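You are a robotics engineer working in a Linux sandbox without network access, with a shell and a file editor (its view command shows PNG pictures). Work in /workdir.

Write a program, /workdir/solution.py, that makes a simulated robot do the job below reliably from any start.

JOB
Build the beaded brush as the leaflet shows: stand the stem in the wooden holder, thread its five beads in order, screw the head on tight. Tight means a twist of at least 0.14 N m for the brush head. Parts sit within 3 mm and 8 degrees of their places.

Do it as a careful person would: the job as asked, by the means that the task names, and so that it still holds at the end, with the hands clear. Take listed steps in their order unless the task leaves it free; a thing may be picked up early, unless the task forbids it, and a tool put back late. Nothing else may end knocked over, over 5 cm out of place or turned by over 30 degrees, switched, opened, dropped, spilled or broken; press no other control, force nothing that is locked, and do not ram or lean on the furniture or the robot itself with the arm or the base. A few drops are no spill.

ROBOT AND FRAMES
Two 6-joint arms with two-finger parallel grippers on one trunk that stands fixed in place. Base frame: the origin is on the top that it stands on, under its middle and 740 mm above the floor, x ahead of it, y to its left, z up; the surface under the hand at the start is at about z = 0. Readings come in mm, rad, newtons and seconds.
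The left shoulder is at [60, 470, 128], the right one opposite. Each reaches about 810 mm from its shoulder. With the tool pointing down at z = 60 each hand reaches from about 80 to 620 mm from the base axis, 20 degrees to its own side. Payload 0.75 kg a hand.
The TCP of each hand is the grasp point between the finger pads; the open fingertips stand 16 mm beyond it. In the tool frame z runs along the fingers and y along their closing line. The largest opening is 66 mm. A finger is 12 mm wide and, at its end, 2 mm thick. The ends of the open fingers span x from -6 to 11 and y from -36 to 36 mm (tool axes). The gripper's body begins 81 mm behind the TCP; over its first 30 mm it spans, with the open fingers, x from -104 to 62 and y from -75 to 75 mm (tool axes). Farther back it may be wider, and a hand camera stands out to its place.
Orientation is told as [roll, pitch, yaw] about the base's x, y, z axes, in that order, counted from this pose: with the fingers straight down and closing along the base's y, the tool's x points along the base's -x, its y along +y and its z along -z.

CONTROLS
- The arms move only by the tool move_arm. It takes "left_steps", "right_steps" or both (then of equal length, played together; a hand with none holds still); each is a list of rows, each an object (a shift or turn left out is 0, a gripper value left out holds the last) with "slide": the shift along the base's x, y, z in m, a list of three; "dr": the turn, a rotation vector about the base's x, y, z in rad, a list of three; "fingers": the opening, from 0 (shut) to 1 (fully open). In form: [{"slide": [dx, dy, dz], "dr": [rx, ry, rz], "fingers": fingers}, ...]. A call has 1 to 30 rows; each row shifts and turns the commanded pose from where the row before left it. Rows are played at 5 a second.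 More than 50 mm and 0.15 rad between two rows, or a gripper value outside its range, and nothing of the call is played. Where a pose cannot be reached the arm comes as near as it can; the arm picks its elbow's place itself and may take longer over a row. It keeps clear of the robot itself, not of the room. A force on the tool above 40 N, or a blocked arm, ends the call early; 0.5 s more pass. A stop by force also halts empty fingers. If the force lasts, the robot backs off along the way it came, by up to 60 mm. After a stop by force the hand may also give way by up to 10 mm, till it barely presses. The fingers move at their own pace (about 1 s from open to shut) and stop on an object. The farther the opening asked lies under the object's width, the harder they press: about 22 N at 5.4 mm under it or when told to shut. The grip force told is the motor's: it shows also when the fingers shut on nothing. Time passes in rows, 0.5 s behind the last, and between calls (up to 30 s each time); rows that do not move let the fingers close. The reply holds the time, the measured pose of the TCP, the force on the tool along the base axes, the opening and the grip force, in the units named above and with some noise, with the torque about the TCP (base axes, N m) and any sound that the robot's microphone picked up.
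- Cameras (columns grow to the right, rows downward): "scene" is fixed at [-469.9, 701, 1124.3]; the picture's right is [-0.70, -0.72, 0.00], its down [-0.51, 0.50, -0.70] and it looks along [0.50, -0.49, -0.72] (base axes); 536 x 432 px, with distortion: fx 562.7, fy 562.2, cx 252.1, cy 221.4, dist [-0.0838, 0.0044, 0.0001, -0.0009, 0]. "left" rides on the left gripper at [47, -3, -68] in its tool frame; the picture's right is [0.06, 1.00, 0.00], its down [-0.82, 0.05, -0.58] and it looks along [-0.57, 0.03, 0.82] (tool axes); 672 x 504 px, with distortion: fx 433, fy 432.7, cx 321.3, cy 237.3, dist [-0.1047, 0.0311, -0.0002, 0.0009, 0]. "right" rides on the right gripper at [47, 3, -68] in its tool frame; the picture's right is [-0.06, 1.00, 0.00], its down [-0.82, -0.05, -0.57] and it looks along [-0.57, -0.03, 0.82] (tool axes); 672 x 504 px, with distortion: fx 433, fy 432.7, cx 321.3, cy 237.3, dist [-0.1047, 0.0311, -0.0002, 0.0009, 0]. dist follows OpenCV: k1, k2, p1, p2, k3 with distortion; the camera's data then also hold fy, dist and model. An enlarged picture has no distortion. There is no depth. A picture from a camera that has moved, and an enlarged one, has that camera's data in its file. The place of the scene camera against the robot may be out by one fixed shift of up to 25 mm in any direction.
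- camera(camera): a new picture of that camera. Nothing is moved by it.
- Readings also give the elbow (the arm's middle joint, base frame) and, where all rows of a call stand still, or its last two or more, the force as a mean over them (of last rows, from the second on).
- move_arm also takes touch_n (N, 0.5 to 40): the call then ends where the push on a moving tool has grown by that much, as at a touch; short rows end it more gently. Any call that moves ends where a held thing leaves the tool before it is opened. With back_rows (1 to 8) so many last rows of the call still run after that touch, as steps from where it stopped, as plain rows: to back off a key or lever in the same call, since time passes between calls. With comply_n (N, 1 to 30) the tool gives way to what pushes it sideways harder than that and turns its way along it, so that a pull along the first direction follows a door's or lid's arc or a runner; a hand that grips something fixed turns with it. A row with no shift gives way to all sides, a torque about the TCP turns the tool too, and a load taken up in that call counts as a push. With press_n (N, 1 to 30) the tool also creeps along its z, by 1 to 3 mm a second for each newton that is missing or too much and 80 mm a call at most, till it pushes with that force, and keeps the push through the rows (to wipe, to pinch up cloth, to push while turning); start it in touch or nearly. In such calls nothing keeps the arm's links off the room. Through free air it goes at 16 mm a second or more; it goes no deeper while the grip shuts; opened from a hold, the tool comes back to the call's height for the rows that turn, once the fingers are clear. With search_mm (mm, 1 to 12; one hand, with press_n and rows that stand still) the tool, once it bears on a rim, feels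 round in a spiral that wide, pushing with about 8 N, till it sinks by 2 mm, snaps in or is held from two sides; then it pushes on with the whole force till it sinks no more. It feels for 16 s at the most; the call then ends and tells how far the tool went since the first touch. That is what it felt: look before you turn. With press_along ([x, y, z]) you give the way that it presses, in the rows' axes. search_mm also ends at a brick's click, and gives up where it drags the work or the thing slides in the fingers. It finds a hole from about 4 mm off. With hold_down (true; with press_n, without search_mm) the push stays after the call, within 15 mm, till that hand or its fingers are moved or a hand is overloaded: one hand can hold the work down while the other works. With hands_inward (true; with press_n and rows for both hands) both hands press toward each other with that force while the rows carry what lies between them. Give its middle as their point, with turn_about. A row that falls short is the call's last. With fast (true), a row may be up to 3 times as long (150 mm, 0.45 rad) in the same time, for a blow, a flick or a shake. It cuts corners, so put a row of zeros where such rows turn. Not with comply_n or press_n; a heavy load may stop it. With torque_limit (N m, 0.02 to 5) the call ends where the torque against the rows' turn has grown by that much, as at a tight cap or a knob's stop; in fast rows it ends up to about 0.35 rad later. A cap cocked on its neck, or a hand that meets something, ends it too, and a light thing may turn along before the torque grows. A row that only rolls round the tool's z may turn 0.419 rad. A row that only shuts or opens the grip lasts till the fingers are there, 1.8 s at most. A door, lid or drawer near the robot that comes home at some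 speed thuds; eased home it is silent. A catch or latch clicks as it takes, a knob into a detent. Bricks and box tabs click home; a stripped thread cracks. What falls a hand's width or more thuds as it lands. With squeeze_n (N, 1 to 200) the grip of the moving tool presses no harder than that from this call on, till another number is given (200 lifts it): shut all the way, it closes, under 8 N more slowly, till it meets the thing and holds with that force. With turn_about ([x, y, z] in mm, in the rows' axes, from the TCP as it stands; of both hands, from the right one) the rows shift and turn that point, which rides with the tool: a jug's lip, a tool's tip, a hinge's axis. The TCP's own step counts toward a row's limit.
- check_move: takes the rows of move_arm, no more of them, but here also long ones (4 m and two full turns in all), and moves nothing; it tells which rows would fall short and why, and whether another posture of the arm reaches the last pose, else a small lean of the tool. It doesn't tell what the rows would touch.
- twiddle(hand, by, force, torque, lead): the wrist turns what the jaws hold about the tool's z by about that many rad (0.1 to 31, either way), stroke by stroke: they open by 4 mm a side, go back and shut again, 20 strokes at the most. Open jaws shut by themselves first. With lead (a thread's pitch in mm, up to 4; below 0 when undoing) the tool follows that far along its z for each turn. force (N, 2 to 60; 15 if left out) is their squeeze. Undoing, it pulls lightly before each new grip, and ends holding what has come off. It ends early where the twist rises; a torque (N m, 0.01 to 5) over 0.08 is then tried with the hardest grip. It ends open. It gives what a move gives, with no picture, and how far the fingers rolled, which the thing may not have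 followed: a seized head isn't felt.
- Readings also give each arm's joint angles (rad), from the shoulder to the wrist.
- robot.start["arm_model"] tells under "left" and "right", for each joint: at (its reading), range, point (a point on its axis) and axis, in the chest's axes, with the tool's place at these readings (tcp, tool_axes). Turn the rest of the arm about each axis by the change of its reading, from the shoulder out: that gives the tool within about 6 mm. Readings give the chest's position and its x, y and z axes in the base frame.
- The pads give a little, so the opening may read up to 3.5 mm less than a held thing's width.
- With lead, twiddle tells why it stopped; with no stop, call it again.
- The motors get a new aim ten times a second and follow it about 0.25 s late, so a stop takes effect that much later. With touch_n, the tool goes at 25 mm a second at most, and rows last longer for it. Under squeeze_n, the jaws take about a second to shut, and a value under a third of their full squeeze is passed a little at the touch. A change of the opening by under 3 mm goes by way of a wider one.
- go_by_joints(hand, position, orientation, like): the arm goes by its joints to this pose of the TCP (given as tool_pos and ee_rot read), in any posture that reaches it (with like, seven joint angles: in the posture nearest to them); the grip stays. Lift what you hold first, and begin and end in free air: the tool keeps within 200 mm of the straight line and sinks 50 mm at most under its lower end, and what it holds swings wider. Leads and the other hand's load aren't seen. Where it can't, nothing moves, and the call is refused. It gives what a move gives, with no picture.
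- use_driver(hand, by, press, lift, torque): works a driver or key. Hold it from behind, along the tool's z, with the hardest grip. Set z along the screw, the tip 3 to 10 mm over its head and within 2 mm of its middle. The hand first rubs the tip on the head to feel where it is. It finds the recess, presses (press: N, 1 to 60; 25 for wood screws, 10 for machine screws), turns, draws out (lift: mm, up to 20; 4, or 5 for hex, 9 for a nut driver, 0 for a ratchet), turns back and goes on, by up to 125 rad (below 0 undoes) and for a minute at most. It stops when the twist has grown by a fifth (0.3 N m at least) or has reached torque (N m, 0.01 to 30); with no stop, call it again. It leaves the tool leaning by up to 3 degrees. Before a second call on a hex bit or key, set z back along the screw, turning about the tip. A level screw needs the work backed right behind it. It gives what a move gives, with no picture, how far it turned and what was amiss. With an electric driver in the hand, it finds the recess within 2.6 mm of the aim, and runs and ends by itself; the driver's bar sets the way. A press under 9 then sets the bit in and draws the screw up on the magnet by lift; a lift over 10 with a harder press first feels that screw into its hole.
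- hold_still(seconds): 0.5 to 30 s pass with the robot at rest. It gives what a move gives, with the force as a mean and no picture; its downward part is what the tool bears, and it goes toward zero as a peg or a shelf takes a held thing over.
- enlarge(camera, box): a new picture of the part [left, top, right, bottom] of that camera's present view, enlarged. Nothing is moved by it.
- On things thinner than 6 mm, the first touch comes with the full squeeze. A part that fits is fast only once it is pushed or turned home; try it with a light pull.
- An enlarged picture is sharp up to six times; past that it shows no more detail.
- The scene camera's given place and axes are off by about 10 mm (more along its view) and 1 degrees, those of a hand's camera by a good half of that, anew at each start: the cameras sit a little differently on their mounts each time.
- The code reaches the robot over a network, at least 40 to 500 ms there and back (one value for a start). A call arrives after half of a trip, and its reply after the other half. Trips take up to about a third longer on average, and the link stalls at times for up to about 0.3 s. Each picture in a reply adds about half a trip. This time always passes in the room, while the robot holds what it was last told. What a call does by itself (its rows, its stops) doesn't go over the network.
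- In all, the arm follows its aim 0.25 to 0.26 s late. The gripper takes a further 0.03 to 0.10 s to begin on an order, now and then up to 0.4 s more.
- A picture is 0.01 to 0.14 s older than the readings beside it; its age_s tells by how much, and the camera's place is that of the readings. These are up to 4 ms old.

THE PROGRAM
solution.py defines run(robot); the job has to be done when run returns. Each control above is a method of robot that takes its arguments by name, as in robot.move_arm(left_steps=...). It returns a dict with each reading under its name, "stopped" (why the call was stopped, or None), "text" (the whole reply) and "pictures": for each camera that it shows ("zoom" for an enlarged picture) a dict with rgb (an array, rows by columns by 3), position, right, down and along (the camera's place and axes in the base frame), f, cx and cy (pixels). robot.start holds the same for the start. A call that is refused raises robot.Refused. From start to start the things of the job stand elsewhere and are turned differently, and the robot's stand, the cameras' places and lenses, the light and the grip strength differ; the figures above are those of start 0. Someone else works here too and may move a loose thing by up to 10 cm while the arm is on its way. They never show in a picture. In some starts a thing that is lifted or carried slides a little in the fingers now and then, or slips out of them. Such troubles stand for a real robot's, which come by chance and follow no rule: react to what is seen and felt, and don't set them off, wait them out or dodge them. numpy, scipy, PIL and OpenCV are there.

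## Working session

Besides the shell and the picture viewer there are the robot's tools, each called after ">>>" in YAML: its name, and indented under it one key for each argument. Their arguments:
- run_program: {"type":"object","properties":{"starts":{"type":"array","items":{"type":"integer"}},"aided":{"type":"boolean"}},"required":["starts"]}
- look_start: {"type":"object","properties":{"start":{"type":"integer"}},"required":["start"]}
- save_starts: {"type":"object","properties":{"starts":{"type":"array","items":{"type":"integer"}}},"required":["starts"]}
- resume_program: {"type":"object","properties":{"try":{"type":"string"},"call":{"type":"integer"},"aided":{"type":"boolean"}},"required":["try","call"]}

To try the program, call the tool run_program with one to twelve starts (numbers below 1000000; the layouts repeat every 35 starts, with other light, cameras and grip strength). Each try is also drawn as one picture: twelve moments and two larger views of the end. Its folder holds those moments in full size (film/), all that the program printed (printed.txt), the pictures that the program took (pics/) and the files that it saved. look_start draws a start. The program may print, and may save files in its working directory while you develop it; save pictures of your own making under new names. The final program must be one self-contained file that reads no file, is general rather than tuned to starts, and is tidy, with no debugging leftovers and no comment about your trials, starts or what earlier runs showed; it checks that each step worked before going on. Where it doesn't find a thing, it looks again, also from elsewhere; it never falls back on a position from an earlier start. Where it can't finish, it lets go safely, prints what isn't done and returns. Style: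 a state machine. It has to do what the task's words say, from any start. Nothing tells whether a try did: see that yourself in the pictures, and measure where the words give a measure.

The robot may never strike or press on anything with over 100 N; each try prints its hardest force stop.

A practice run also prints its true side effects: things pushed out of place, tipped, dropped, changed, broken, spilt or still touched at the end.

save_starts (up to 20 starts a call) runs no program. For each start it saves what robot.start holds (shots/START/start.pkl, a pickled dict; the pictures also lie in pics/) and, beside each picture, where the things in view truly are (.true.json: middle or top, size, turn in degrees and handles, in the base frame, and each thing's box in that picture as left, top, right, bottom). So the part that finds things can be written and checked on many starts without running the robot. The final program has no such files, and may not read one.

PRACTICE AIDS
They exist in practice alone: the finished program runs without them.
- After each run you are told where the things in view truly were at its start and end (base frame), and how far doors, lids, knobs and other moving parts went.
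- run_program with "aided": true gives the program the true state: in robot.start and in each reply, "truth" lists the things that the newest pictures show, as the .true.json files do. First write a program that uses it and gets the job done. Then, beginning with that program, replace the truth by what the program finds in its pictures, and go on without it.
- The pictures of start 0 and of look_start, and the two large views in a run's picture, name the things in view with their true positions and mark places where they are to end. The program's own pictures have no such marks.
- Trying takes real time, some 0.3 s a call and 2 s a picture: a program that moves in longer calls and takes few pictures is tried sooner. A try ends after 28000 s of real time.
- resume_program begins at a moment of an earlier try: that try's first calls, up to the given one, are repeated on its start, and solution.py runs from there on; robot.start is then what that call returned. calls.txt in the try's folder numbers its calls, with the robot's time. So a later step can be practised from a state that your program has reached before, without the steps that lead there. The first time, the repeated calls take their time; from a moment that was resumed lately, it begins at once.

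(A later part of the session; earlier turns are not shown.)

```bash
cd /workdir && cat src/i_job.py
```

```text
# --------------------------------------------------------------------------
# The job
# --------------------------------------------------------------------------

# Tool poses (x, y, z, yaw, pitch) of the right arm; the left arm's are their mirror images.
PARKED = (220, -470, 290, 0.0, 0.0)
SURVEY = [(170, -430, 270, 0.25, -0.1), (130, -350, 290, 0.7, 0.05), (120, -380, 270, 1.75, -0.1),
          (260, -330, 280, 2.4, 0.0), (290, -180, 290, 2.6, 0.05), (200, -170, 300, 1.5, -0.3),
          (130, -130, 270, 0.1, 0.25), (250, -250, 280, 1.1, 0.3)]
STRAY = np.array([90, 90, 60, 0.7, 0.2])


class Setback(Exception):
    """A step did not work."""


def station(arm, x, y, z, yaw, pitch):
    return Pose(hand_axes(SIDE[arm.hand] * yaw, pitch), [x, SIDE[arm.hand] * y, z])


class Job:
    """A state machine: each state is a method that returns the next one."""

    def __init__(self, robot):
        self.robot, self.world = robot, World()
        self.arms = [Arm(robot, hand) for hand in HANDS]
        self.fitted = []
        self.tries, self.chance = Counter(), np.random.default_rng(0)
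        self.offsets = {}       # per hand: where it sees the rod's tip, from where the tip should be
        self.free_twists = []   # what the wrist reads while the head runs freely
        self.tried_grips = []   # the grips that have not got hold of the present part
        self.tried_spins = []   # how the held part has been turned on its ways to the seat
        self.tried_spots = []   # where the present part has been set down
        self.in_the_way = None  # a part that is being moved away from the holder
        self.grip = self.seat = self.spin = self.rested = self.turning = None
        self.calibrated = self.carrying = self.at_head = self.tight = False

    def run(self):
        state = self.begin
        while state:
            try:
                state = state()
            except (Setback, self.robot.Refused) as setback:
                print(f"{self.part}: {setback}")
                if state == self.finish:
                    break
                state = self.recover if self.again("setback", 12) else self.finish
        missing = [f"the {name} is not fitted" for name in ORDER if name not in self.fitted]
        missing += ["the head is not tight"] * (not self.tight)
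        print("Not done: " + ", ".join(missing) + "." if missing else "The brush is built.")

    @property
    def part(self):
        return self.in_the_way or ORDER[min(len(self.fitted), len(ORDER) - 1)]

    def again(self, what, most):
        """Count a try with the present part; False once there have been too many."""
        self.tries[self.part, what] += 1
        return self.tries[self.part, what] <= most

    # Moves

    def room(self):
        if self.carrying:
            return Room(self.arm, self.world.solids([self.part]), self.arm.opening,
                        load_balls(self.part, self.grip.hold))
        return Room(self.arm, self.world.solids(), self.arm.opening)

    def must(self, done):
        """Check that a move came to its end, and that a carried part is still there."""
        if self.carrying and not self.arm.holds:
            raise Setback("it left the fingers")
        if not done:
            raise Setback("the arm was stopped")

    def reach(self, goal):
        """Take the arm to a pose by a free way; False if there is none."""
        route = self.room().route(goal)
        if not route or not self.arm.can_follow(route):
            return False
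        for corner in route:
            self.must(self.arm.follow([corner]))
        return True

    def travel(self, goal):
        if not self.reach(goal):
            raise Setback("no free way")

    def swing(self, goal):
        """Take the arm to a pose high over the table, by its joints."""
        self.must(self.arm.follow([self.arm.rig.joints(goal)]))

    def use(self, arm):
        """Go on with an arm; the other one is parked first."""
        if arm is not self.arm:
            self.park()
            self.arm = arm

    def park(self):
        self.travel(station(self.arm, *PARKED))

    def let_go(self, opening):
        self.arm.fingers(opening)
        self.carrying = False

    def roll_left(self, angle):
        """How far clockwise the hand at the head has to roll to stand at an angle from its middle."""
        return SIDE[self.arm.hand] * (self.arm.rig.joints(self.turning.tool(angle))[5] - self.arm.q[5])

    def roll_to(self, angle):
        self.must(self.arm.roll(self.roll_left(angle)))

    def back_off(self):
        """Let go, and draw the hand away from what it was at."""
        arm = self.arm
        self.let_go(max(arm.opening, 50 if self.at_head else 40))
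        if self.at_head:
            self.at_head = False
            self.roll_to(0)
            arm.line(self.turning.tool(back=55), pace=10)
        else:
            arm.line(arm.tool.moved(-30 * arm.tool.axis), pace=10)

    def off_seat(self):
        """How far the part in the fingers is, or last was, beside the plumb line through its seat."""
        return norm((self.arm.tool @ self.grip.hold).p[:2] - self.seat.mouth[:2])

    def draw_out(self):
        """Lift the held part plumb till it is clear of its seat."""
        tool, clear = self.arm.tool, self.seat.tool(self.grip.hold, self.spin, 22)
        self.must(self.arm.line(tool.moved(((clear.p - tool.p) * UP).clip(0)), pace=8))

    def put_down(self):
        """Put the held part on a free spot and back off; False if there is no such spot."""
        arm, goal = self.arm, free_spot(self.world, self.arms, self.grip, self.part, self.rested, self.tried_spots)
        if goal:
            self.tried_spots.append(goal.p)
            self.travel(goal.moved(35 * UP))
            arm.lower(goal, goal.p[2])
            self.world.put(self.part, arm.tool @ self.grip.hold)
            self.let_go(self.grip.opening)
            self.must(arm.line(backed_off(arm.tool)[-1]))
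        return bool(goal)

    # Looks

    def views_from(self, poses, point, width):
        """Enlarged pictures of a point from some poses, which lie near the hand."""
        views = []
        for pose in poses:
            self.must(self.arm.line(pose))
            views.append(self.arm.zoom(point, width))
            if self.carrying:
                views[-1].fingers.append(SHAPES[self.part].solid.at(views[-1].tool @ self.grip.hold))
        return views

    def measure(self, name, poses, expected):
        """The exact pose of a thing that lies about where it is expected, seen from some poses; or None."""
        views = self.views_from(poses, expected.p, 55 + 3 * SHAPES[name].high)
        return sharpen(name, views, expected, self.world.blockers([name]), 9)

    def examine(self, name):
        """Look at a thing from three sides and note its pose; False if it is not there."""
        for _ in range(3):
            expected = self.world.poses[name].p
            arm, (poses, _) = min(((arm, outlooks(self.world, arm, name)) for arm in self.arms),
                                  key=lambda option: option[1][1] + 0.01 * norm(SHOULDER[option[0].hand] - expected))
            self.use(arm)
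            arm.fingers(66)
            views = list(islice((arm.look() for pose in poses if self.reach(pose)), 3))
            if len(views) < 2:
                raise Setback(f"no hand can look at the {name}")
            pose = self.world.recognise(name, views)
            if not pose:
                return False
            self.world.put(name, pose)
            if norm(pose.p - expected) < 20:
                return True
        return False

    def sight_load(self):
        """Measure how the part lies in the fingers; False if it can't be made out there."""
        grip, size = self.grip, SHAPES[self.part].high
        view = self.arm.zoom((self.arm.tool @ grip.hold).p, 30 + 2.5 * size)
        hold, share = find_load(self.part, [view.place(Pose(np.eye(3), np.zeros(3)))], grip.hold)
        if share > 0.3:
            grip.hold = hold
        return share > 0.3

    # States

    def begin(self):
        """Draw both hands up towards their shoulders, and park them."""
        for self.arm in self.arms:
            tool, shoulder = self.arm.tool, SHOULDER[self.arm.hand]
            out = (tool.p - shoulder)[:2]
            self.swing(Pose(tool.R, [*shoulder[:2] + out * min(1, 300 / norm(out)), PARKED[2]]))
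            self.swing(station(self.arm, *PARKED))
        return self.calibrate

    def calibrate(self):
        """Look over the table, and learn from the pictures where the hands and cameras truly are."""
        views = []
        for self.arm in self.arms:
            own = []
            for place in SURVEY:
                self.swing(station(self.arm, *place))
                own.append(self.arm.look())
            self.swing(station(self.arm, *PARKED))
            self.arm.rig.balance(own)
            if not find_fingertips(own):
                raise Setback("a hand's camera does not show its fingers")
            views += [view.place() for view in own]
        adjust([arm.rig for arm in self.arms], first_marks(views))
        self.calibrated = True
        self.world.take_stock([view.place() for view in views], self.fitted)
        return self.find_holder

    def search(self):
        """Look over the whole table again, each time from other places."""
        if not self.again("search", 5):
            return self.finish
        print(f"{self.part}: looking again")
        views, stray = [], STRAY * min(self.tries[self.part, "search"] / 3, 1)
        for arm in sorted(self.arms, key=lambda arm: arm is not self.arm):
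            self.use(arm)
            arm.fingers(66)
            for place in SURVEY + self.chance.uniform(-1, 1, np.shape(SURVEY)) * stray:
                if self.reach(station(arm, *place)):
                    views.append(arm.look())
        self.world.take_stock(views, self.fitted)
        return self.inspect if self.seat else self.find_holder

    def find_holder(self):
        if "holder" in self.world.poses and self.examine("holder"):
            self.seat = Seat(self.part, self.world.poses["holder"])
            return self.make_room
        self.world.poses.pop("holder", None)
        return self.search

    def make_room(self):
        """Before the stem goes in, turn to a part that could not be taken from beside it."""
        poses, later = self.world.poses, World()
        for name in ORDER[1:]:
            if name in poses and norm((poses[name].p - poses["holder"].p)[:2]) < 65 and self.examine(name):
                later.poses = {**poses, "brush": poses["holder"]}
                if not grips(later, self.arms, name) and self.again("make room", 4):
                    self.in_the_way = name
                    return self.plan
        return self.inspect

    def inspect(self):
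        """Find how the next part lies."""
        if self.part not in self.world.poses or not self.examine(self.part):
            return self.search
        return self.accept if self.seat.takes(self.world.poses[self.part]) else self.plan

    def plan(self):
        """Choose an arm and a grip, and go there. If need be, the hand may stay a little short of the grip."""
        options = sorted(grips(self.world, self.arms, self.part), key=lambda grip: sum(
            norm(turn_vector(grip.tool.R @ tried.tool.R.T)) < 0.4 for tried in self.tried_grips))
        for short, self.grip in product((0, 4), options[:30] + options[30::3][:40]):
            arm, tool = self.grip.arm, self.grip.tool
            self.use(arm)
            room, hover = Room(arm, self.world.solids(), self.grip.opening), backed_off(tool)[-1]
            route = room.route(hover)
            if route and arm.can_follow([*route, arm.rig.joints(tool.moved(-short * tool.axis))]):
                arm.fingers(self.grip.opening)
                self.travel(hover)
                return self.approach
        return self.drag

    def drag(self):
        """No grip is free: put the fingertips on top of the part and draw it into the open."""
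        way, expected = drag_way(self.world, self.arms, self.part), self.world.poses[self.part]
        if not (way and self.again("drag", 4)):
            raise Setback("no grip is free")
        arm, tool, shift = way
        self.use(arm)
        arm.fingers(40)
        self.travel(backed_off(tool)[-1])
        pose = self.measure(self.part, backed_off(tool)[:0:-1], expected)
        if pose:
            tool = tool.moved(pose.p - expected.p)
            arm.fingers(5)
            self.must(arm.line(tool.moved(12 * UP), pace=10))
            arm.lower(tool.moved(-6 * UP), tool.p[2])
            self.must(arm.line(arm.tool.moved(shift), pace=5))
            self.must(arm.line(arm.tool.moved(30 * UP), pace=10))
            self.world.poses[self.part] = pose.moved(shift)
        return self.inspect

    def approach(self):
        """Measure the part on the way in, and go round it."""
        arm, grip = self.arm, self.grip
        self.tried_grips.append(grip)
        expected = grip.tool @ grip.hold
        self.rested = self.measure(self.part, backed_off(grip.tool)[:0:-1], expected)
        if not self.rested:
            self.must(arm.line(backed_off(grip.tool)[-1]))
            return self.inspect if self.again("approach", 4) else self.search
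        self.must(arm.advance(grip.tool.moved(self.rested.p - expected.p)))
        return self.grasp

    def grasp(self):
        """Shut the fingers on the part and lift it."""
        arm, grip = self.arm, self.grip
        grip.hold = arm.tool.inverse() @ self.rested
        grip.hold.p[1] = 0
        arm.fingers(0)
        if not arm.holds:
            raise Setback("the fingers missed it")
        self.carrying, self.tried_grips, self.tried_spins = True, [], []
        self.must(arm.line(arm.tool.moved(15 * UP), pace=5))
        self.must(arm.line(arm.tool.moved(20 * UP), pace=10))
        return self.carry

    def carry(self):
        """Bring the part to its seat."""
        self.sight_load()
        self.seat = Seat(self.part, self.world.poses["holder"])
        if self.part != "stem":
            self.seat.mouth += self.offsets.get(self.arm.hand, 0)
        cost, self.spin = self.seat.best_spin(self.arm, self.world.solids([self.part]), self.grip.hold,
                                              self.grip.opening, self.tried_spins)
        self.tried_spins.append(self.spin)
        if cost == np.inf or self.in_the_way:
            return self.set_down
        self.travel(self.seat.outlooks(self.arm, self.grip.hold, self.spin)[0])
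        return self.align if self.sight_load() else self.check_grip

    def check_grip(self):
        """The part does not show where the fingers should have it: look again from higher up, else take it anew."""
        self.must(self.arm.line(self.arm.tool.moved(30 * UP), pace=10))
        return self.carry if self.sight_load() and self.again("check grip", 3) else self.set_down

    def align(self):
        """Measure the socket or the rod's tip, in the posture in which the part will go in."""
        arm, seat = self.arm, self.seat
        poses = seat.outlooks(arm, self.grip.hold, self.spin)
        if self.part == "stem":
            holder = self.measure("holder", poses, seat.holder)
            if not holder:
                raise Setback("the socket can't be made out")
            seat.mouth = holder.place([0, 0, SHAPES["holder"].high])
            self.spin += wrap(np.arctan2(holder.R[1, 0], holder.R[0, 0]) - self.spin, np.pi / 3)
        else:
            views = self.views_from(poses, seat.mouth - 4 * UP, 55)
            tip = None if self.offsets.pop(arm.hand, None) is None else find_tip(views, seat.mouth, 5)
            tip = find_tip(views, seat.mouth, 10) if tip is None else tip
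            if tip is None:
                raise Setback("the rod's tip can't be made out")
            seat.mouth, self.offsets[arm.hand] = tip, tip - Seat(self.part, seat.holder).mouth
        return self.insert

    def insert(self):
        """Lower the part into the socket or onto the rod. After a miss, aim farther or nearer than it looks."""
        arm, seat = self.arm, self.seat
        sight = unit(seat.tool(self.grip.hold, self.spin, 0).R @ CLEAR_SIGHT * [1, 1, 0])
        seat.mouth = seat.mouth + (0, 2.2, -2.2, 0)[self.tries[self.part, "insert"] % 4] * sight
        start = seat.tool(self.grip.hold, self.spin, 19)
        if arm.tool.p[2] < start.p[2] - 5:
            self.draw_out()
        self.must(arm.line(start, pace=10))
        if not self.sight_load():
            return self.check_grip
        entry = seat.tool(self.grip.hold, self.spin, 0).p[2]
        end = -1.0 if self.part == "head" else 1.0
        arm.lower(seat.tool(self.grip.hold, self.spin, end - seat.depth), entry)
        self.must(True)
        if self.part == "stem" and entry - arm.tool.p[2] < 9:
            arm.feel()
        if self.sight_load() and entry - arm.tool.p[2] > min(seat.depth - 2.7, 9) and self.off_seat() < 7:
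            return self.release
        self.draw_out()
        print(f"{self.part}: it did not go in")
        self.tries[self.part, "insert"] += 1
        return self.carry if self.tries[self.part, "insert"] % 4 else self.set_down

    def release(self):
        """Let go, back off, and see that the part sits where it belongs."""
        seat = self.seat
        self.let_go(self.grip.opening)
        self.world.poses[self.part] = seat.part(self.spin, -seat.depth)
        pose = self.measure(self.part, backed_off(self.arm.tool)[1:], self.world.poses[self.part])
        return self.accept if pose and seat.takes(pose) else self.inspect

    def accept(self):
        """Note that the part is on its seat, and turn to the next one."""
        name, holder = self.part, self.world.poses["holder"]
        seat = Seat(name, holder)
        self.world.poses[name] = seat.part(seat.spins[0], -seat.depth)
        self.fitted.append(name)
        self.seat, self.tried_spots = Seat(self.part, holder), []
        return self.reach_head if name == "head" else self.inspect

    def set_down(self):
        """Put the part down, to take it anew."""
        if not (self.again("set down", 7) and self.put_down()):
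            return self.finish
        if self.in_the_way:
            self.in_the_way, self.seat = None, Seat("stem", self.seat.holder)
            return self.make_room
        return self.inspect

    def reach_head(self):
        """Bring an upright hand round the head."""
        head = self.world.poses["head"]
        place = head.place([0, 0, SCREW_GRIP])
        self.turning = turning = max((Turning(self.world, arm, place) for arm in self.arms), key=lambda turning:
                                     np.ptp(turning.span) - 0.001 * norm(SHOULDER[turning.arm.hand] - place))
        if np.ptp(turning.span) < 1:
            raise Setback("no hand can turn it")
        self.use(turning.arm)
        self.arm.fingers(66)
        poses = [turning.tool(back=55, aside=aside) for aside in (22, -22)]
        self.travel(poses[0])
        head = self.measure("head", poses, head.moved(self.offsets.get(self.arm.hand, 0)))
        if not head:
            self.fitted.pop()
            return self.inspect if self.again("reach", 4) else self.finish
        turning.place = head.place([0, 0, SCREW_GRIP])
        self.must(self.arm.line(turning.tool(back=40)))
        self.must(self.arm.line(turning.tool(), pace=10))
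        self.at_head = True
        return self.stroke

    def stroke(self):
        """Take a new grip and turn the head till the wrist is at its end or the twist rises."""
        arm, (first, last) = self.arm, self.turning.span
        arm.fingers(50)
        self.roll_to(first)
        self.must(arm.settle(self.turning.tool(first), 1.0, 4))
        arm.fingers(0)
        if not arm.holds:
            raise Setback("it is not between the fingers")
        for _ in range(3):
            if not arm.roll((first - last) / 3, 0.1, torque_limit=0.08):
                return self.tighten
            self.free_twists.append(-arm.twist)
        if not self.again("stroke", 45 / (first - last)):
            raise Setback("its thread does not take")
        return self.stroke

    def tighten(self):
        """Turn on in small steps till the twist lies well over what counts as tight."""
        arm, twists = self.arm, []
        friction = np.median(self.free_twists) if self.free_twists else 0.08
        while self.roll_left(self.turning.span[1]) > 0.04 and len(twists) < 40:
            self.must(arm.roll(0.04))
            twists.append(-arm.twist - friction)
            if len(twists) > 2 and np.mean(twists[-3:]) > TIGHT + 0.06:
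                break
        self.tight = len(twists) > 2 and np.mean(twists[-3:]) > TIGHT + (0.06 if len(twists) < 40 else 0.02)
        return self.finish if self.tight or not self.again("tighten", 8) else self.stroke

    def recover(self):
        """After a setback: go on with a part that is still held, else let go, back off and look again."""
        arm = self.arm
        if not self.calibrated:
            return self.begin
        lost = self.carrying
        if self.carrying:
            arm.fingers(0)
            if arm.holds:
                if self.off_seat() < 18:
                    self.draw_out()
                return self.carry if self.again("carry", 3) else self.set_down
        threaded = lost and self.off_seat() < 12
        self.back_off()
        if "head" in self.fitted:
            return self.reach_head
        if threaded:
            self.world.poses[self.part] = self.seat.part(self.spin, -self.seat.depth)
        return self.inspect if threaded or self.seat and not lost and self.again("inspect", 2) else self.search

    def finish(self):
        """Let go and take the hand clear."""
        if self.carrying and not self.put_down():
            self.arm.lower(self.arm.tool.moved(-self.arm.tool.p[2] * UP), 0)
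        self.back_off()
        self.park()


def run(robot):
    Job(robot).run()
```

```bash
cd /workdir && cat src/h_arm.py src/b_kin.py; cat work/t84.py work/S.py work/dev.py
```

```text
# --------------------------------------------------------------------------
# Arms
# --------------------------------------------------------------------------

class Arm:
    """One arm with its gripper and camera. Poses are true ones, in the base frame.

    q: the joint readings. aim: the joint angles that the motors were last told.
    slack: how far the aim is thought to lead each joint against its friction.
    """

    BACKLASH = np.array([2.5, 13.0, 4.5, 2.0, 3.5, 2.0]) * 1e-3
    FRICTION = 5.0      # N that the joints' friction reads as while the tool sinks

    def __init__(self, robot, hand):
        self.robot, self.hand = robot, hand
        self.rig = Rig(hand, robot.start)
        self.read(robot.start)
        self.aim, self.slack = inverse(hand, Pose(FINGERS_DOWN, robot.start[hand + "_tool_pos"])), np.zeros(6)

    def read(self, reply):
        axes = Rotation.from_euler("xyz", reply[self.hand + "_ee_rot"]).as_matrix() @ FINGERS_DOWN
        self.q = inverse(self.hand, Pose(axes, reply[self.hand + "_tool_pos"]))
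        self.stopped = reply.get("stopped")
        self.opening = reply[self.hand + "_gripper_width"]
        self.force = np.array(reply[self.hand + "_force"])
        self.twist = np.dot(reply[self.hand + "_ft_torque"], axes[:, 2])

    @property
    def tool(self):
        return self.rig.tool(self.q)

    @property
    def holds(self):
        """Whether the shut fingers have one of the parts between them."""
        return 9 < self.opening < 33

    @property
    def lead(self):
        """How far the aim has to lead the joints, apart from their friction."""
        return self.aim - self.q - self.slack

    def rows(self, aims):
        R, p = forward(self.hand, np.vstack([self.aim, aims]))[:2]
        turns = turn_vector(R[1:] @ R[:-1].transpose(0, 2, 1))
        return [{"slide": (s / 1000).tolist(), "dr": t.tolist()} for s, t in zip(np.diff(p, axis=0), turns)]

    def send(self, rows, **options):
        """Play rows; False if they were stopped or fell short, which sets the aim to where the arm is."""
        reply = self.robot.move_arm(**{self.hand + "_steps": rows}, **options)
        self.read(reply)
        if self.stopped or "out of reach" in reply["text"]:
            self.aim, self.slack = self.q, np.zeros(6)
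            return False
        return True

    def play(self, aims, **options):
        for first in range(0, len(aims), 30):
            if not self.send(self.rows(aims[first:first + 30]), **options):
                return False
            self.aim = aims[first:first + 30][-1]
        return True

    def follow(self, corners, pace=35.0):
        """Go through these joint angles, at pace mm a row at most, and come to rest."""
        before, aims = self.q, [self.aim]
        for corner in corners + self.lead:
            R, p = forward(self.hand, np.linspace(aims[-1], corner, 9))[:2]
            turns = norm(turn_vector(R[1:] @ R[:-1].transpose(0, 2, 1)), axis=1)
            count = 8 * max(norm(np.diff(p, axis=0), axis=1).max() / pace, turns.max() / 0.13)
            aims += list(np.linspace(aims[-1], corner, int(count) + 2)[1:])
        if not self.play(aims[1:] + aims[-1:] * 2):
            return not self.stopped and abs(corners[-1] - self.q).max() < 0.06
        moved = self.q - before
        led = (abs(moved) > 0.002) & (moved * (aims[-1] - aims[-2]) > 0)
        self.slack = np.clip(np.where(led, np.sign(moved), corners[-1] - self.q), -self.BACKLASH, self.BACKLASH)
        return True

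    def line(self, goal, pace=20.0):
        """Go straight to a pose. Joints that turn round are first led through their backlash."""
        start = self.tool
        swing = turn_vector(goal.R @ start.R.T)
        count = int(max(norm(goal.p - start.p) / pace, norm(swing) / 0.12)) + 1
        q, slack, corners = self.q, self.slack, []
        for share in np.arange(1, count + 1) / count:
            nxt = self.rig.joints(Pose(turn(share * swing) @ start.R, start.p + share * (goal.p - start.p)))
            slack = np.clip(slack + 3 * (nxt - q), -self.BACKLASH, self.BACKLASH)
            q = nxt
            corners.append(q + slack)
        return self.follow(corners)

    def settle(self, goal, tolerance=0.4, tries=6):
        """Go to a pose and correct what the soft joints leave over."""
        for _ in range(tries):
            if not self.line(goal):
                return False
            if norm(self.tool.p - goal.p) < tolerance and norm(turn_vector(goal.R @ self.tool.R.T)) < 0.008:
                break
        return True

    def can_follow(self, corners):
        """Whether the robot itself finds the way through these joint angles in reach."""
        ends = [self.aim, *corners + self.lead]
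        aims = np.vstack([np.linspace(a, b, 30 // len(corners) + 1)[1:] for a, b in zip(ends, ends[1:])])
        return "fall short" not in self.robot.check_move(**{self.hand + "_steps": self.rows(aims)})["text"]

    def advance(self, goal):
        """Go along the fingers to a pose in short steps. Where they meet the table, stop and ease off."""
        pushes = [self.FRICTION]
        for distance in (16, 10, 6, 3.5, 1.5, 0, 0, 0):
            if not self.line(goal.moved(-distance * goal.axis), pace=6):
                return False
            if distance < 6 and self.force[2] > np.median(pushes) + 4 or norm(self.tool.p - goal.p) < 1.2:
                break
            pushes.append(self.force[2])
        for _ in range(4):
            if self.force[2] > np.median(pushes) + 2:
                self.line(self.tool.moved(0.5 * UP))
        return True

    def lower(self, goal, entry):
        """Lower the tool plumb to a pose, with most care round the height entry. False at a touch."""
        pushes = [self.FRICTION]
        for _ in range(70):
            off = self.tool.p - goal.p
            if off[2] < 0.4:
                return True
            above = self.tool.p[2] - entry
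            step = 7.0 if above < -9 and off[2] > 10 else np.clip(above - 6, 2, 5)
            if 0.5 < above < 4.5 and norm(off[:2]) > 1.2:
                step = 0.6
            if not self.line(goal.moved(max(off[2] - step, 0) * UP)):
                break
            if self.tool.p[2] - goal.p[2] < off[2] - 1.2:
                pushes.append(self.force[2])
            if self.force[2] > np.median(pushes) + 7:
                break
        return False

    def feel(self):
        """Feel round for the hole under a held part, and press the part in."""
        self.send([{}] * 3, press_n=10, press_along=[0, 0, -1], search_mm=4)
        self.aim, self.slack = self.q, np.zeros(6)

    def roll(self, angle, step=0.13, **options):
        """Turn the last joint alone, clockwise as seen along the fingers."""
        turns = np.linspace(0, SIDE[self.hand] * angle, int(abs(angle) / step) + 2)[1:]
        return self.play(self.aim + turns[:, None] * np.eye(6)[5], **options)

    def fingers(self, opening):
        """Open or shut the fingers; they are told anew if a stop has halted them."""
        any(self.send([{"fingers": float(np.clip(opening / 66.0, 0, 1))}, {}]) for _ in range(3))

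    def look(self):
        return View(self.rig, self.robot.camera(camera=self.hand)["pictures"][self.hand], self.opening)

    def zoom(self, point, width):
        """An enlarged picture round a point that shows about width mm across."""
        lens = self.rig.lens
        local = (self.tool @ self.rig.mount()).local(point)
        xy = local[:2] / max(local[2], 1.0)
        middle = [lens["cx"], lens["cy"]] + lens["f"] * xy * (1 + lens["dist"][0] * min(xy @ xy, 1.0))
        full = np.array(lens["rgb"].shape[1::-1])
        size = np.clip(lens["f"] * width / max(local[2], 1.0) / full[0], 1 / 6, 1) * full
        corner = np.clip(middle - size / 2, 0, full - size)
        box = [int(n) for n in np.r_[corner, corner + size]]
        return View(self.rig, self.robot.enlarge(camera=self.hand, box=box)["pictures"]["zoom"], self.opening)
# --------------------------------------------------------------------------
# Geometry and kinematics
# --------------------------------------------------------------------------

def unit(v):
    v = np.asarray(v, float)
    return v / np.maximum(norm(v, axis=-1, keepdims=True), 1e-12)


def turn(vector):
    """Rotation matrix of a rotation vector."""
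    return cv2.Rodrigues(np.asarray(vector, float))[0]


def turn_vector(matrix):
    return Rotation.from_matrix(matrix).as_rotvec()


def turn_onto(a, b):
    """The smallest rotation that takes the direction a to b."""
    axis = np.cross(a, b)
    if norm(axis) < 1e-9:
        return np.eye(3) if np.dot(a, b) > 0 else turn(np.pi * unit(np.cross(a, [0.6, 0.8, 0.1])))
    return turn(unit(axis) * np.arctan2(norm(axis), np.dot(a, b)))


def angle_between(a, b):
    return np.arctan2(norm(np.cross(a, b)), np.dot(a, b))


def wrap(angle, period=2 * np.pi):
    return (angle + period / 2) % period - period / 2


def about(axis, angle):
    """Rotation about the x (0), y (1) or z (2) axis; angle may be an array."""
    angle = np.asarray(angle, float)
    i, j = (axis + 1) % 3, (axis + 2) % 3
    R = np.zeros(angle.shape + (3, 3))
    R[..., axis, axis] = 1
    R[..., i, i] = R[..., j, j] = np.cos(angle)
    R[..., j, i] = np.sin(angle)
    R[..., i, j] = -np.sin(angle)
    return R


def hand_axes(yaw, pitch=0.0):
    """Tool axes: the camera looks towards yaw; pitch swings the fingers that way."""
    return about(2, yaw) @ about(1, -pitch) @ FINGERS_DOWN


class Pose:
    """A frame: axes R (as columns) and origin p."""

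    def __init__(self, R, p):
        self.R, self.p = np.array(R, float), np.array(p, float)

    def __matmul__(self, other):
        return Pose(self.R @ other.R, self.place(other.p))

    def place(self, points):
        return np.asarray(points, float) @ self.R.T + self.p

    def local(self, points):
        return (np.asarray(points, float) - self.p) @ self.R

    def inverse(self):
        return Pose(self.R.T, -self.p @ self.R)

    def moved(self, shift):
        return Pose(self.R, self.p + shift)

    @property
    def axis(self):
        return self.R[:, 2]


FLIP = Pose(about(0, np.pi), np.zeros(3))


def forward(hand, q):
    """Tool axes, TCP, wrist and elbow for joint angles q[..., 6]."""
    s, q = SIDE[hand], np.asarray(q, float)
    R = about(2, s * q[..., 0]) @ about(1, q[..., 1])
    elbow = SHOULDER[hand] + R @ UPPER_ARM
    R = R @ about(1, q[..., 2])
    wrist = elbow + FOREARM * R[..., 2]
    R = R @ about(2, s * q[..., 3]) @ about(1, q[..., 4]) @ about(2, s * q[..., 5])
    return R, wrist + WRIST_TO_TCP * R[..., 2], wrist, elbow


def inverse(hand, pose):
    """Joint angles (elbow up) for a tool pose; the arm is stretched where it is too far."""
    s = SIDE[hand]
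    w = pose.p - WRIST_TO_TCP * pose.axis - SHOULDER[hand]
    upper, offset = norm(UPPER_ARM), np.arctan2(UPPER_ARM[0], UPPER_ARM[2])
    cosine = np.clip((w @ w - upper ** 2 - FOREARM ** 2) / (2 * upper * FOREARM), -1, 1)
    bend, waist = np.arccos(cosine), np.arctan2(w[1], w[0])
    lean = (np.arctan2(np.hypot(w[0], w[1]), w[2])
            - np.arctan2(FOREARM * np.sin(bend), upper + FOREARM * cosine))
    M = (about(2, waist) @ about(1, lean + bend)).T @ pose.R
    return np.array([s * waist, lean - offset, bend + offset, s * np.arctan2(M[1, 2], M[0, 2]),
                     np.arccos(np.clip(M[2, 2], -1, 1)), s * np.arctan2(M[2, 1], -M[2, 0])])


def closest_point(origins, directions):
    """The point nearest to a bundle of rays, and its largest distance from them."""
    across = np.eye(3) - directions[:, :, None] * directions[:, None, :]
    point = np.linalg.solve(across.sum(0) + 1e-9 * np.eye(3), np.einsum("nij,nj->i", across, origins))
    return point, norm(np.einsum("nij,nj->ni", across, point - origins), axis=1).max()
from S import *
ims=[]
for i in (61,67):
    a,o,w,c=case('041_start203',i); views,place,reach=a
    print(i,place,reach,o)
    for v in views:
        im=bgr(v); rays=tip_rays(v,place,10)
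        print('  ',v.camera.p,[round(float(s),2) for d,s in rays])
        dots(im,v,o,(0,0,255),3); dots(im,v,place,(255,0,0),2)
        for k,(d,s) in enumerate(rays): dots(im,v,v.camera.p+d*norm(place-v.camera.p),(0,255,0) if k==0 else (0,160,160),1.5)
        ims.append(crop(im,v,place,36,330))
cv2.imwrite('o.png',np.hstack(ims))
import sys; sys.path.insert(0,'/workdir/work')
import build
open('/workdir/work/_sol.py','w').write(build.source())
from _sol import *
import pickle,glob,os,time
from rec import load
from sheet import sheet
np.set_printoptions(suppress=True,linewidth=200,precision=2)
def truth(r): return {t['name']+('' if 'board' not in t['name'] else str(int(t['size'][0]))):t for t in r['truth']}
def alltruth(D):
    T=truth(D['start'])
    for n,k,r in D['calls']:
        if 'truth' in r:
            for a,b in truth(r).items(): T.setdefault(a,b)
    return T
def survey_views(D,n=8):
    rigs={h:Rig(h,D['start']) for h in HANDS}; views=[]
    for h in HANDS:
        V=[View(rigs[h],r['pictures'][h],D['start'][h+'_gripper_width']) for nm,k,r in D['calls'] if h in r['pictures']][:n]
        rigs[h].balance(V); views+=V
    return rigs,views
def bgr(v,gain=140): return np.ascontiguousarray(np.clip(v.rgb*v.rig.gains*[.87,1,1.13]*gain,0,255).astype(np.uint8)[...,::-1])
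def cal15(rig):
    rig.errors=np.r_[np.radians([-0.3,-0.05,0.18,0.95,-0.54,-0.24]),-0.8,-1.6,0.7,np.radians([-0.59,-0.36,0.2])]
    rig.fingertips=Pose(rig.mount().R,rig.told_mount.p+[5.7,10.7,1.1]).local(FINGERTIPS)
def closeups():
    L=pickle.load(open('/workdir/runs/008_start15/log.pkl','rb')); rig=Rig('right',L['start']); cal15(rig)
    V=[View(rig,e['pic'],66.) for e in [e for e in L['log'] if 'pic' in e][:28]]; rig.balance(V[::2])
    return rig,V,truth(L['start'])
def dots(im,v,P,col=(0,0,255),r=1):
    for u in v.project(np.atleast_2d(P)):
        if abs(u).max()<2000: cv2.circle(im,(int(round(u[0]*16)),int(round(u[1]*16))),int(r*16),col,-1,cv2.LINE_AA,4)
    return im
def overlay(v,shape,pose,im=None,col=(0,0,255),r=1,**k):
    return dots(bgr(v) if im is None else im,v,shown_edges(v,shape,pose,**k)[0],col,r)
def crop(im,v,p,mm,size=300):
    u=v.project(np.array(p,float)); k=size/(mm*v.scale(np.array(p,float))); M=np.array([[k,0,size/2-k*u[0]],[0,k,size/2-k*u[1]]]); return cv2.warpAffine(im,M,(size,size),flags=cv2.INTER_CUBIC)
SURVEYS={int(r.split('start')[1]):r for r in glob.glob('/workdir/runs/01[178]_*')}
TN={'head':'brush head','stem':'brush stem'}
def fulltruth(n,D):
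    T=alltruth(D)
    for f in glob.glob('/workdir/shots/%d/pics/*.true.json'%n):
        import json
        j=json.load(open(f)); j=j if isinstance(j,list) else j.get('things',[])
        for a,b in truth({'truth':j}).items(): T.setdefault(a,b)
    return T
def calibrated(n):
    D=load(SURVEYS[n]); rigs,views=survey_views(D); T=alltruth(D); f='/workdir/work/cache/cal%d.pkl'%n
    if not os.path.exists(f):
        for h in HANDS: find_fingertips([v for v in views if v.rig is rigs[h]])
        for v in views: v.place()
        P=adjust(list(rigs.values()),first_marks(views))
        off=np.median([P[k]-T[k]['centre'] for k in P if k in T],0)*[1,1,0]
        pickle.dump(({h:(r.errors,r.fingertips) for h,r in rigs.items()},off,P),open(f,'wb'))
    c,off,P=pickle.load(open(f,'rb'))
    for h in HANDS: rigs[h].errors,rigs[h].fingertips=c[h]
    for v in views: v.place()
    return rigs,views,T,off,P
def R_(r): return glob.glob('/workdir/runs/%s'%r)[0] if '/' not in r else r
_D={}
def case(run,i):
    """args, out, world, case dict of a recorded perception call"""
    run=R_(run)
    if run not in _D: _D.clear(); _D[run]=load(run,False)
    D=_D[run]; c=D['cases'][i]; rigs={}
    for h in HANDS:
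        rigs[h]=Rig(h,D['start']); rigs[h].errors,rigs[h].fingertips,rigs[h].gains=c['rigs'][h]
    def un(x):
        if isinstance(x,list): return [un(y) for y in x]
        if isinstance(x,tuple) and x and isinstance(x[0],str) and x[0][0]=='#':
            if x[0]=='#pose': return Pose(x[1],x[2])
            if x[0]=='#solid': return Solid(x[1])
            if x[0]=='#shape': return SHAPES[x[1]]
            if x[0]=='#world':
                w=World(); w.poses={k:un(v) for k,v in x[1].items()}; return w
            if x[0]=='#arm':
                a=Arm.__new__(Arm); a.hand=x[1]; a.rig=rigs[x[1]]; a.q=x[2]; return a
            if x[0]=='#view':
                r=D['calls'][x[2]][2]; p=dict(next(iter(r['pictures'].values()))); p['rgb']=cv2.imread(p['file'])[...,::-1].copy()
                v=View(rigs[x[1]],p,x[3]); v.truth=truth(r) if 'truth' in r else {}; v.place(un(x[4])); v.fingers+=[Solid(s) for s in (x[5] if len(x)>5 else [])]; return v
        return x
    return un(c['args']),un(c['out']),un(c['world']),c
def cases(run,f):
    run=R_(run)
    if run not in _D: _D.clear(); _D[run]=load(run,False)
    return [i for i,c in enumerate(_D[run]['cases']) if c['f']==f]
def arms_at(run,i,call=None):
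    """world and arms at a recorded case"""
    a,o,w,c=case(run,i); D=_D[R_(run)]; arms=[]
    r=[r for n,k,r in D['calls'][:call or c['call']] if n=='move_arm'][-1]
    for h in HANDS:
        arm=Arm.__new__(Arm); arm.hand=h; arm.rig=Rig(h,D['start']); arm.rig.errors,arm.rig.fingertips,arm.rig.gains=c['rigs'][h]; arm.read(r); arms.append(arm)
    return w,arms
# ---- dev wrapper ----
import sys,time as _time,traceback,pickle as _pk; sys.path.insert(0,'/workdir/work')
from rec import Rec
np.set_printoptions(suppress=True,precision=1,linewidth=200)
_TN={'head':'brush head','stem':'brush stem'}
_LOG=[]; _print=print; _CASES=[]; _JOB=[None]; _DEPTH=[0]
def _log(*a): _LOG.append(' '.join(str(x) for x in a))
def print(*a): _log('PRINT',*a); _print(*a)
def _truth(robot,name,full=False):
    for n,k,r in robot.calls[::-1]:
        if r['pictures']:
            for t in r.get('truth',[]):
                if t['name']==_TN.get(name,name): return t if full else '%s tilt %s yaw %s'%(t['centre'],t.get('tilt'),t.get('yaw'))
            return None if full else '-'
_vinit=View.__init__
def _vi(self,*a):
    _vinit(self,*a); self.call=len(_JOB[0].robot.calls)-1 if _JOB[0] else None
View.__init__=_vi
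def _pack(x):
    if isinstance(x,View): return ('#view',x.rig.hand,x.call,x.opening,_pack(x.tool),[s.corners for s in x.fingers[4:]])
    if isinstance(x,Pose): return ('#pose',x.R.copy(),x.p.copy())
    if isinstance(x,Solid): return ('#solid',x.corners)
    if isinstance(x,World): return ('#world',{k:_pack(v) for k,v in x.poses.items()})
    if isinstance(x,Shape): return ('#shape',[k for k,v in SHAPES.items() if v is x][0])
    if isinstance(x,Arm): return ('#arm',x.hand,x.q.copy())
    if isinstance(x,Grip): return None
    if isinstance(x,(list,tuple)): return [_pack(y) for y in x]
    return copy.deepcopy(x)
def _spy(fname,fmt,cls=None):
    f=getattr(cls,fname) if cls else globals()[fname]
    def g(*a,**k):
        if _DEPTH[0]: return f(*a,**k)
        args=_pack(a); _DEPTH[0]+=1
        try: r=f(*a,**k)
        finally: _DEPTH[0]-=1
        j=_JOB[0]
        _CASES.append(dict(f=fname,args=args,out=_pack(r) if fname!='grips' else None,call=len(j.robot.calls),part=j.part,world=_pack(j.world),rigs={x.hand:(x.rig.errors.copy(),x.rig.fingertips.copy(),x.rig.gains.copy()) for x in j.arms}))
        _log('   ',fname,'#%d'%(len(_CASES)-1),fmt(r,*a)); return r
    if cls: setattr(cls,fname,g)
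    else: globals()[fname]=g
_tilt=lambda p:np.degrees(np.arccos(np.clip(p.axis[2],-1,1)))
_pp=lambda r:'%s tilt %.0f yaw %.0f'%(r.p,_tilt(r),np.degrees(np.arctan2(r.R[1,0],r.R[0,0])))
_ed=lambda n,v,p,b:' edges %.2f'%best_by_edges(v,SHAPES[n],p,cube(0,1),.5,blockers=b)[1]
_spy('sharpen',lambda r,n,v,p,b,*a:'%s '%n+('d%s tilt %.0f'%(r.p-p.p,_tilt(r))+_ed(n,v,r,b) if r else 'NONE'))
_spy('find_load',lambda r,n,v,h:'d%s turn %s share %.2f'%(r[0].p-h.p,np.degrees(turn_vector(r[0].R@h.R.T)),r[1]))
_spy('find_tip',lambda r,v,p,*s:'d%s'%(r-p) if r is not None else 'NONE')
_spy('recognise',lambda r,w,n,v:'%s '%n+(_pp(r)+_ed(n,v,r,w.blockers([n])) if r else 'NONE'),World)
_spy('take_stock',lambda r,w,v,f:'missing %s'%[n for n in (*w.LOOSE,*BOARDS,'leaflet','holder') if n not in w.poses],World)
_spy('grips',lambda r,w,a,n:'%d'%len(r)+(' %s slant %.2f open %.0f'%(r[0].arm.hand,np.arctan2(-r[0].hold.axis[0],-r[0].hold.axis[2]),r[0].opening) if r else ''))
def _state(name):
    f=getattr(Job,name)
    def g(self):
        _log('%s [%s %s] call %d t %.0f'%(name.upper(),self.part,self.arm.hand,len(self.robot.calls),_time.process_time()))
        part=self.part
        try: return f(self)
        finally:
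            if name in('inspect','drag','approach','insert','release','stroke','tighten','set_down','reach_head'): _log('    truth',_truth(self.robot,part),'open %.1f twist %.2f'%(self.arm.opening,self.arm.twist))
    setattr(Job,name,g)
for _n in 'begin calibrate search find_holder make_room inspect plan drag approach grasp carry check_grip align insert release set_down reach_head stroke tighten recover finish'.split(): _state(_n)
_lower=Arm.lower
def _l(self,goal,entry,*aa):
    tr=[]; line=self.line
    def spy(*a,**k):
        r=line(*a,**k); d=self.tool.p-goal.p; tr.append('%.0f:%.1f/%.0f'%(self.tool.p[2]-entry,norm(d[:2]),self.force[2])); return r
    self.line=spy
    try: r=_lower(self,goal,entry,*aa)
    finally: del self.line
    _log('    lower',r,' '.join(tr)); return r
Arm.lower=_l
_send=Arm.send
def _s(self,rows,**o):
    r=_send(self,rows,**o); rep=self.robot.calls[-1][2]
    if rep['stopped']: _log('    STOP',rep['stopped'][:110])
    if rep.get('sound') or 'thud' in rep['text'] or 'crack' in rep['text']: _log('    SOUND',[l for l in rep['text'].split('\n') if 'sound' in l or 'thud' in l or 'crack' in l])
    return r
Arm.send=_s
def run(robot):
    robot=Rec(robot)
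    try:
        _JOB[0]=Job(robot); _JOB[0].run()
    except Exception: _log(traceback.format_exc()); _print(traceback.format_exc()[-600:])
    finally: robot.save(cases=_CASES); open('log.txt','w').write('\n'.join(_LOG)+'\n')
```

```bash
cd /workdir && ls runs/046_start1026 runs/046_start1026/pics | head -120; cat runs/046_start1026/printed.txt; grep -n enlarge runs/046_start1026/calls.txt | head -40
```

```text
runs/046_start1026:
calls.txt
film
film.png
pics
printed.txt
solution.py

runs/046_start1026/pics:
000_left.json
000_left.png
000_right.json
000_right.png
000_scene.json
000_scene.png
008_right.json
008_right.png
010_right.json
010_right.png
013_right.json
013_right.png
015_right.json
015_right.png
018_right.json
018_right.png
020_right.json
020_right.png
023_right.json
023_right.png
025_right.json
025_right.png
029_left.json
029_left.png
031_left.json
031_left.png
034_left.json
034_left.png
037_left.json
037_left.png
039_left.json
039_left.png
042_left.json
042_left.png
044_left.json
044_left.png
047_left.json
047_left.png
054_left.json
054_left.png
057_left.json
057_left.png
061_left.json
061_left.png
066_left.json
066_left.png
069_left.json
069_left.png
073_left.json
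073_left.png
084_zoom.json
084_zoom.png
086_zoom.json
086_zoom.png
098_zoom.json
098_zoom.png
103_zoom.json
103_zoom.png
105_zoom.json
105_zoom.png
107_zoom.json
107_zoom.png
110_zoom.json
110_zoom.png
126_zoom.json
126_zoom.png
129_zoom.json
129_zoom.png
131_zoom.json
131_zoom.png
138_left.json
138_left.png
141_left.json
141_left.png
145_left.json
145_left.png
155_zoom.json
155_zoom.png
157_zoom.json
157_zoom.png
169_zoom.json
169_zoom.png
173_zoom.json
173_zoom.png
175_zoom.json
175_zoom.png
177_zoom.json
177_zoom.png
179_zoom.json
179_zoom.png
183_zoom.json
183_zoom.png
185_zoom.json
185_zoom.png
187_zoom.json
187_zoom.png
189_zoom.json
189_zoom.png
193_zoom.json
193_zoom.png
195_zoom.json
195_zoom.png
198_zoom.json
198_zoom.png
200_zoom.json
200_zoom.png
204_zoom.json
204_zoom.png
206_zoom.json
206_zoom.png
208_zoom.json
teal bead: the rod's tip can't be made out
teal bead: the rod's tip can't be made out
teal bead: the rod's tip can't be made out
teal bead: the rod's tip can't be made out
teal bead: the rod's tip can't be made out
teal bead: the rod's tip can't be made out
teal bead: the rod's tip can't be made out
teal bead: the rod's tip can't be made out
teal bead: the rod's tip can't be made out
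teal bead: the rod's tip can't be made out
teal bead: the rod's tip can't be made out
Not done: the teal bead is not fitted, the white bead is not fitted, the pink bead is not fitted, the gold bead is not fitted, the purple bead is not fitted, the head is not fitted, the head is not tight.
67:67 127.0 s enlarge
69:69 129.0 s enlarge
79:79 144.1 s enlarge
83:83 149.4 s enlarge
85:85 151.7 s enlarge
87:87 154.0 s enlarge
89:89 156.2 s enlarge
103:103 185.4 s enlarge
106:106 189.9 s enlarge
108:108 192.2 s enlarge
129:129 234.4 s enlarge
131:131 236.5 s enlarge
141:141 251.0 s enlarge
145:145 256.8 s enlarge
147:147 258.8 s enlarge
149:149 261.0 s enlarge
151:151 262.9 s enlarge
154:154 266.4 s enlarge
156:156 268.6 s enlarge
158:158 270.9 s enlarge
160:160 272.9 s enlarge
164:164 278.0 s enlarge
166:166 280.0 s enlarge
168:168 282.3 s enlarge
170:170 284.4 s enlarge
174:174 290.2 s enlarge
176:176 292.3 s enlarge
178:178 294.6 s enlarge
223:223 371.8 s enlarge
225:225 373.9 s enlarge
235:235 388.8 s enlarge
239:239 393.2 s enlarge
241:241 395.2 s enlarge
243:243 397.5 s enlarge
281:281 468.0 s enlarge
283:283 470.1 s enlarge
295:295 487.9 s enlarge
299:299 494.1 s enlarge
301:301 496.1 s enlarge
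303:303 498.4 s enlarge
```

```bash
cd /workdir && cat > work/t85.py <<'E'
import cv2,numpy as np
n=[175,177,179,187,189,198,200,210]
import glob
ims=[]
for k in [155,157,173,175,177,179,187,189,198]:
    f=glob.glob('/workdir/runs/046_start1026/pics/%03d_zoom.png'%k)
    im=cv2.imread(f[0]); im=cv2.resize(im,(448,336),interpolation=cv2.INTER_AREA); cv2.putText(im,str(k),(5,20),0,.7,(0,0,255),2); ims.append(im)
cv2.imwrite('/workdir/work/o.png',np.vstack([np.hstack(ims[i:i+3]) for i in (0,3,6)]))
E
python3 work/t85.py
```

```text
(no output)
```

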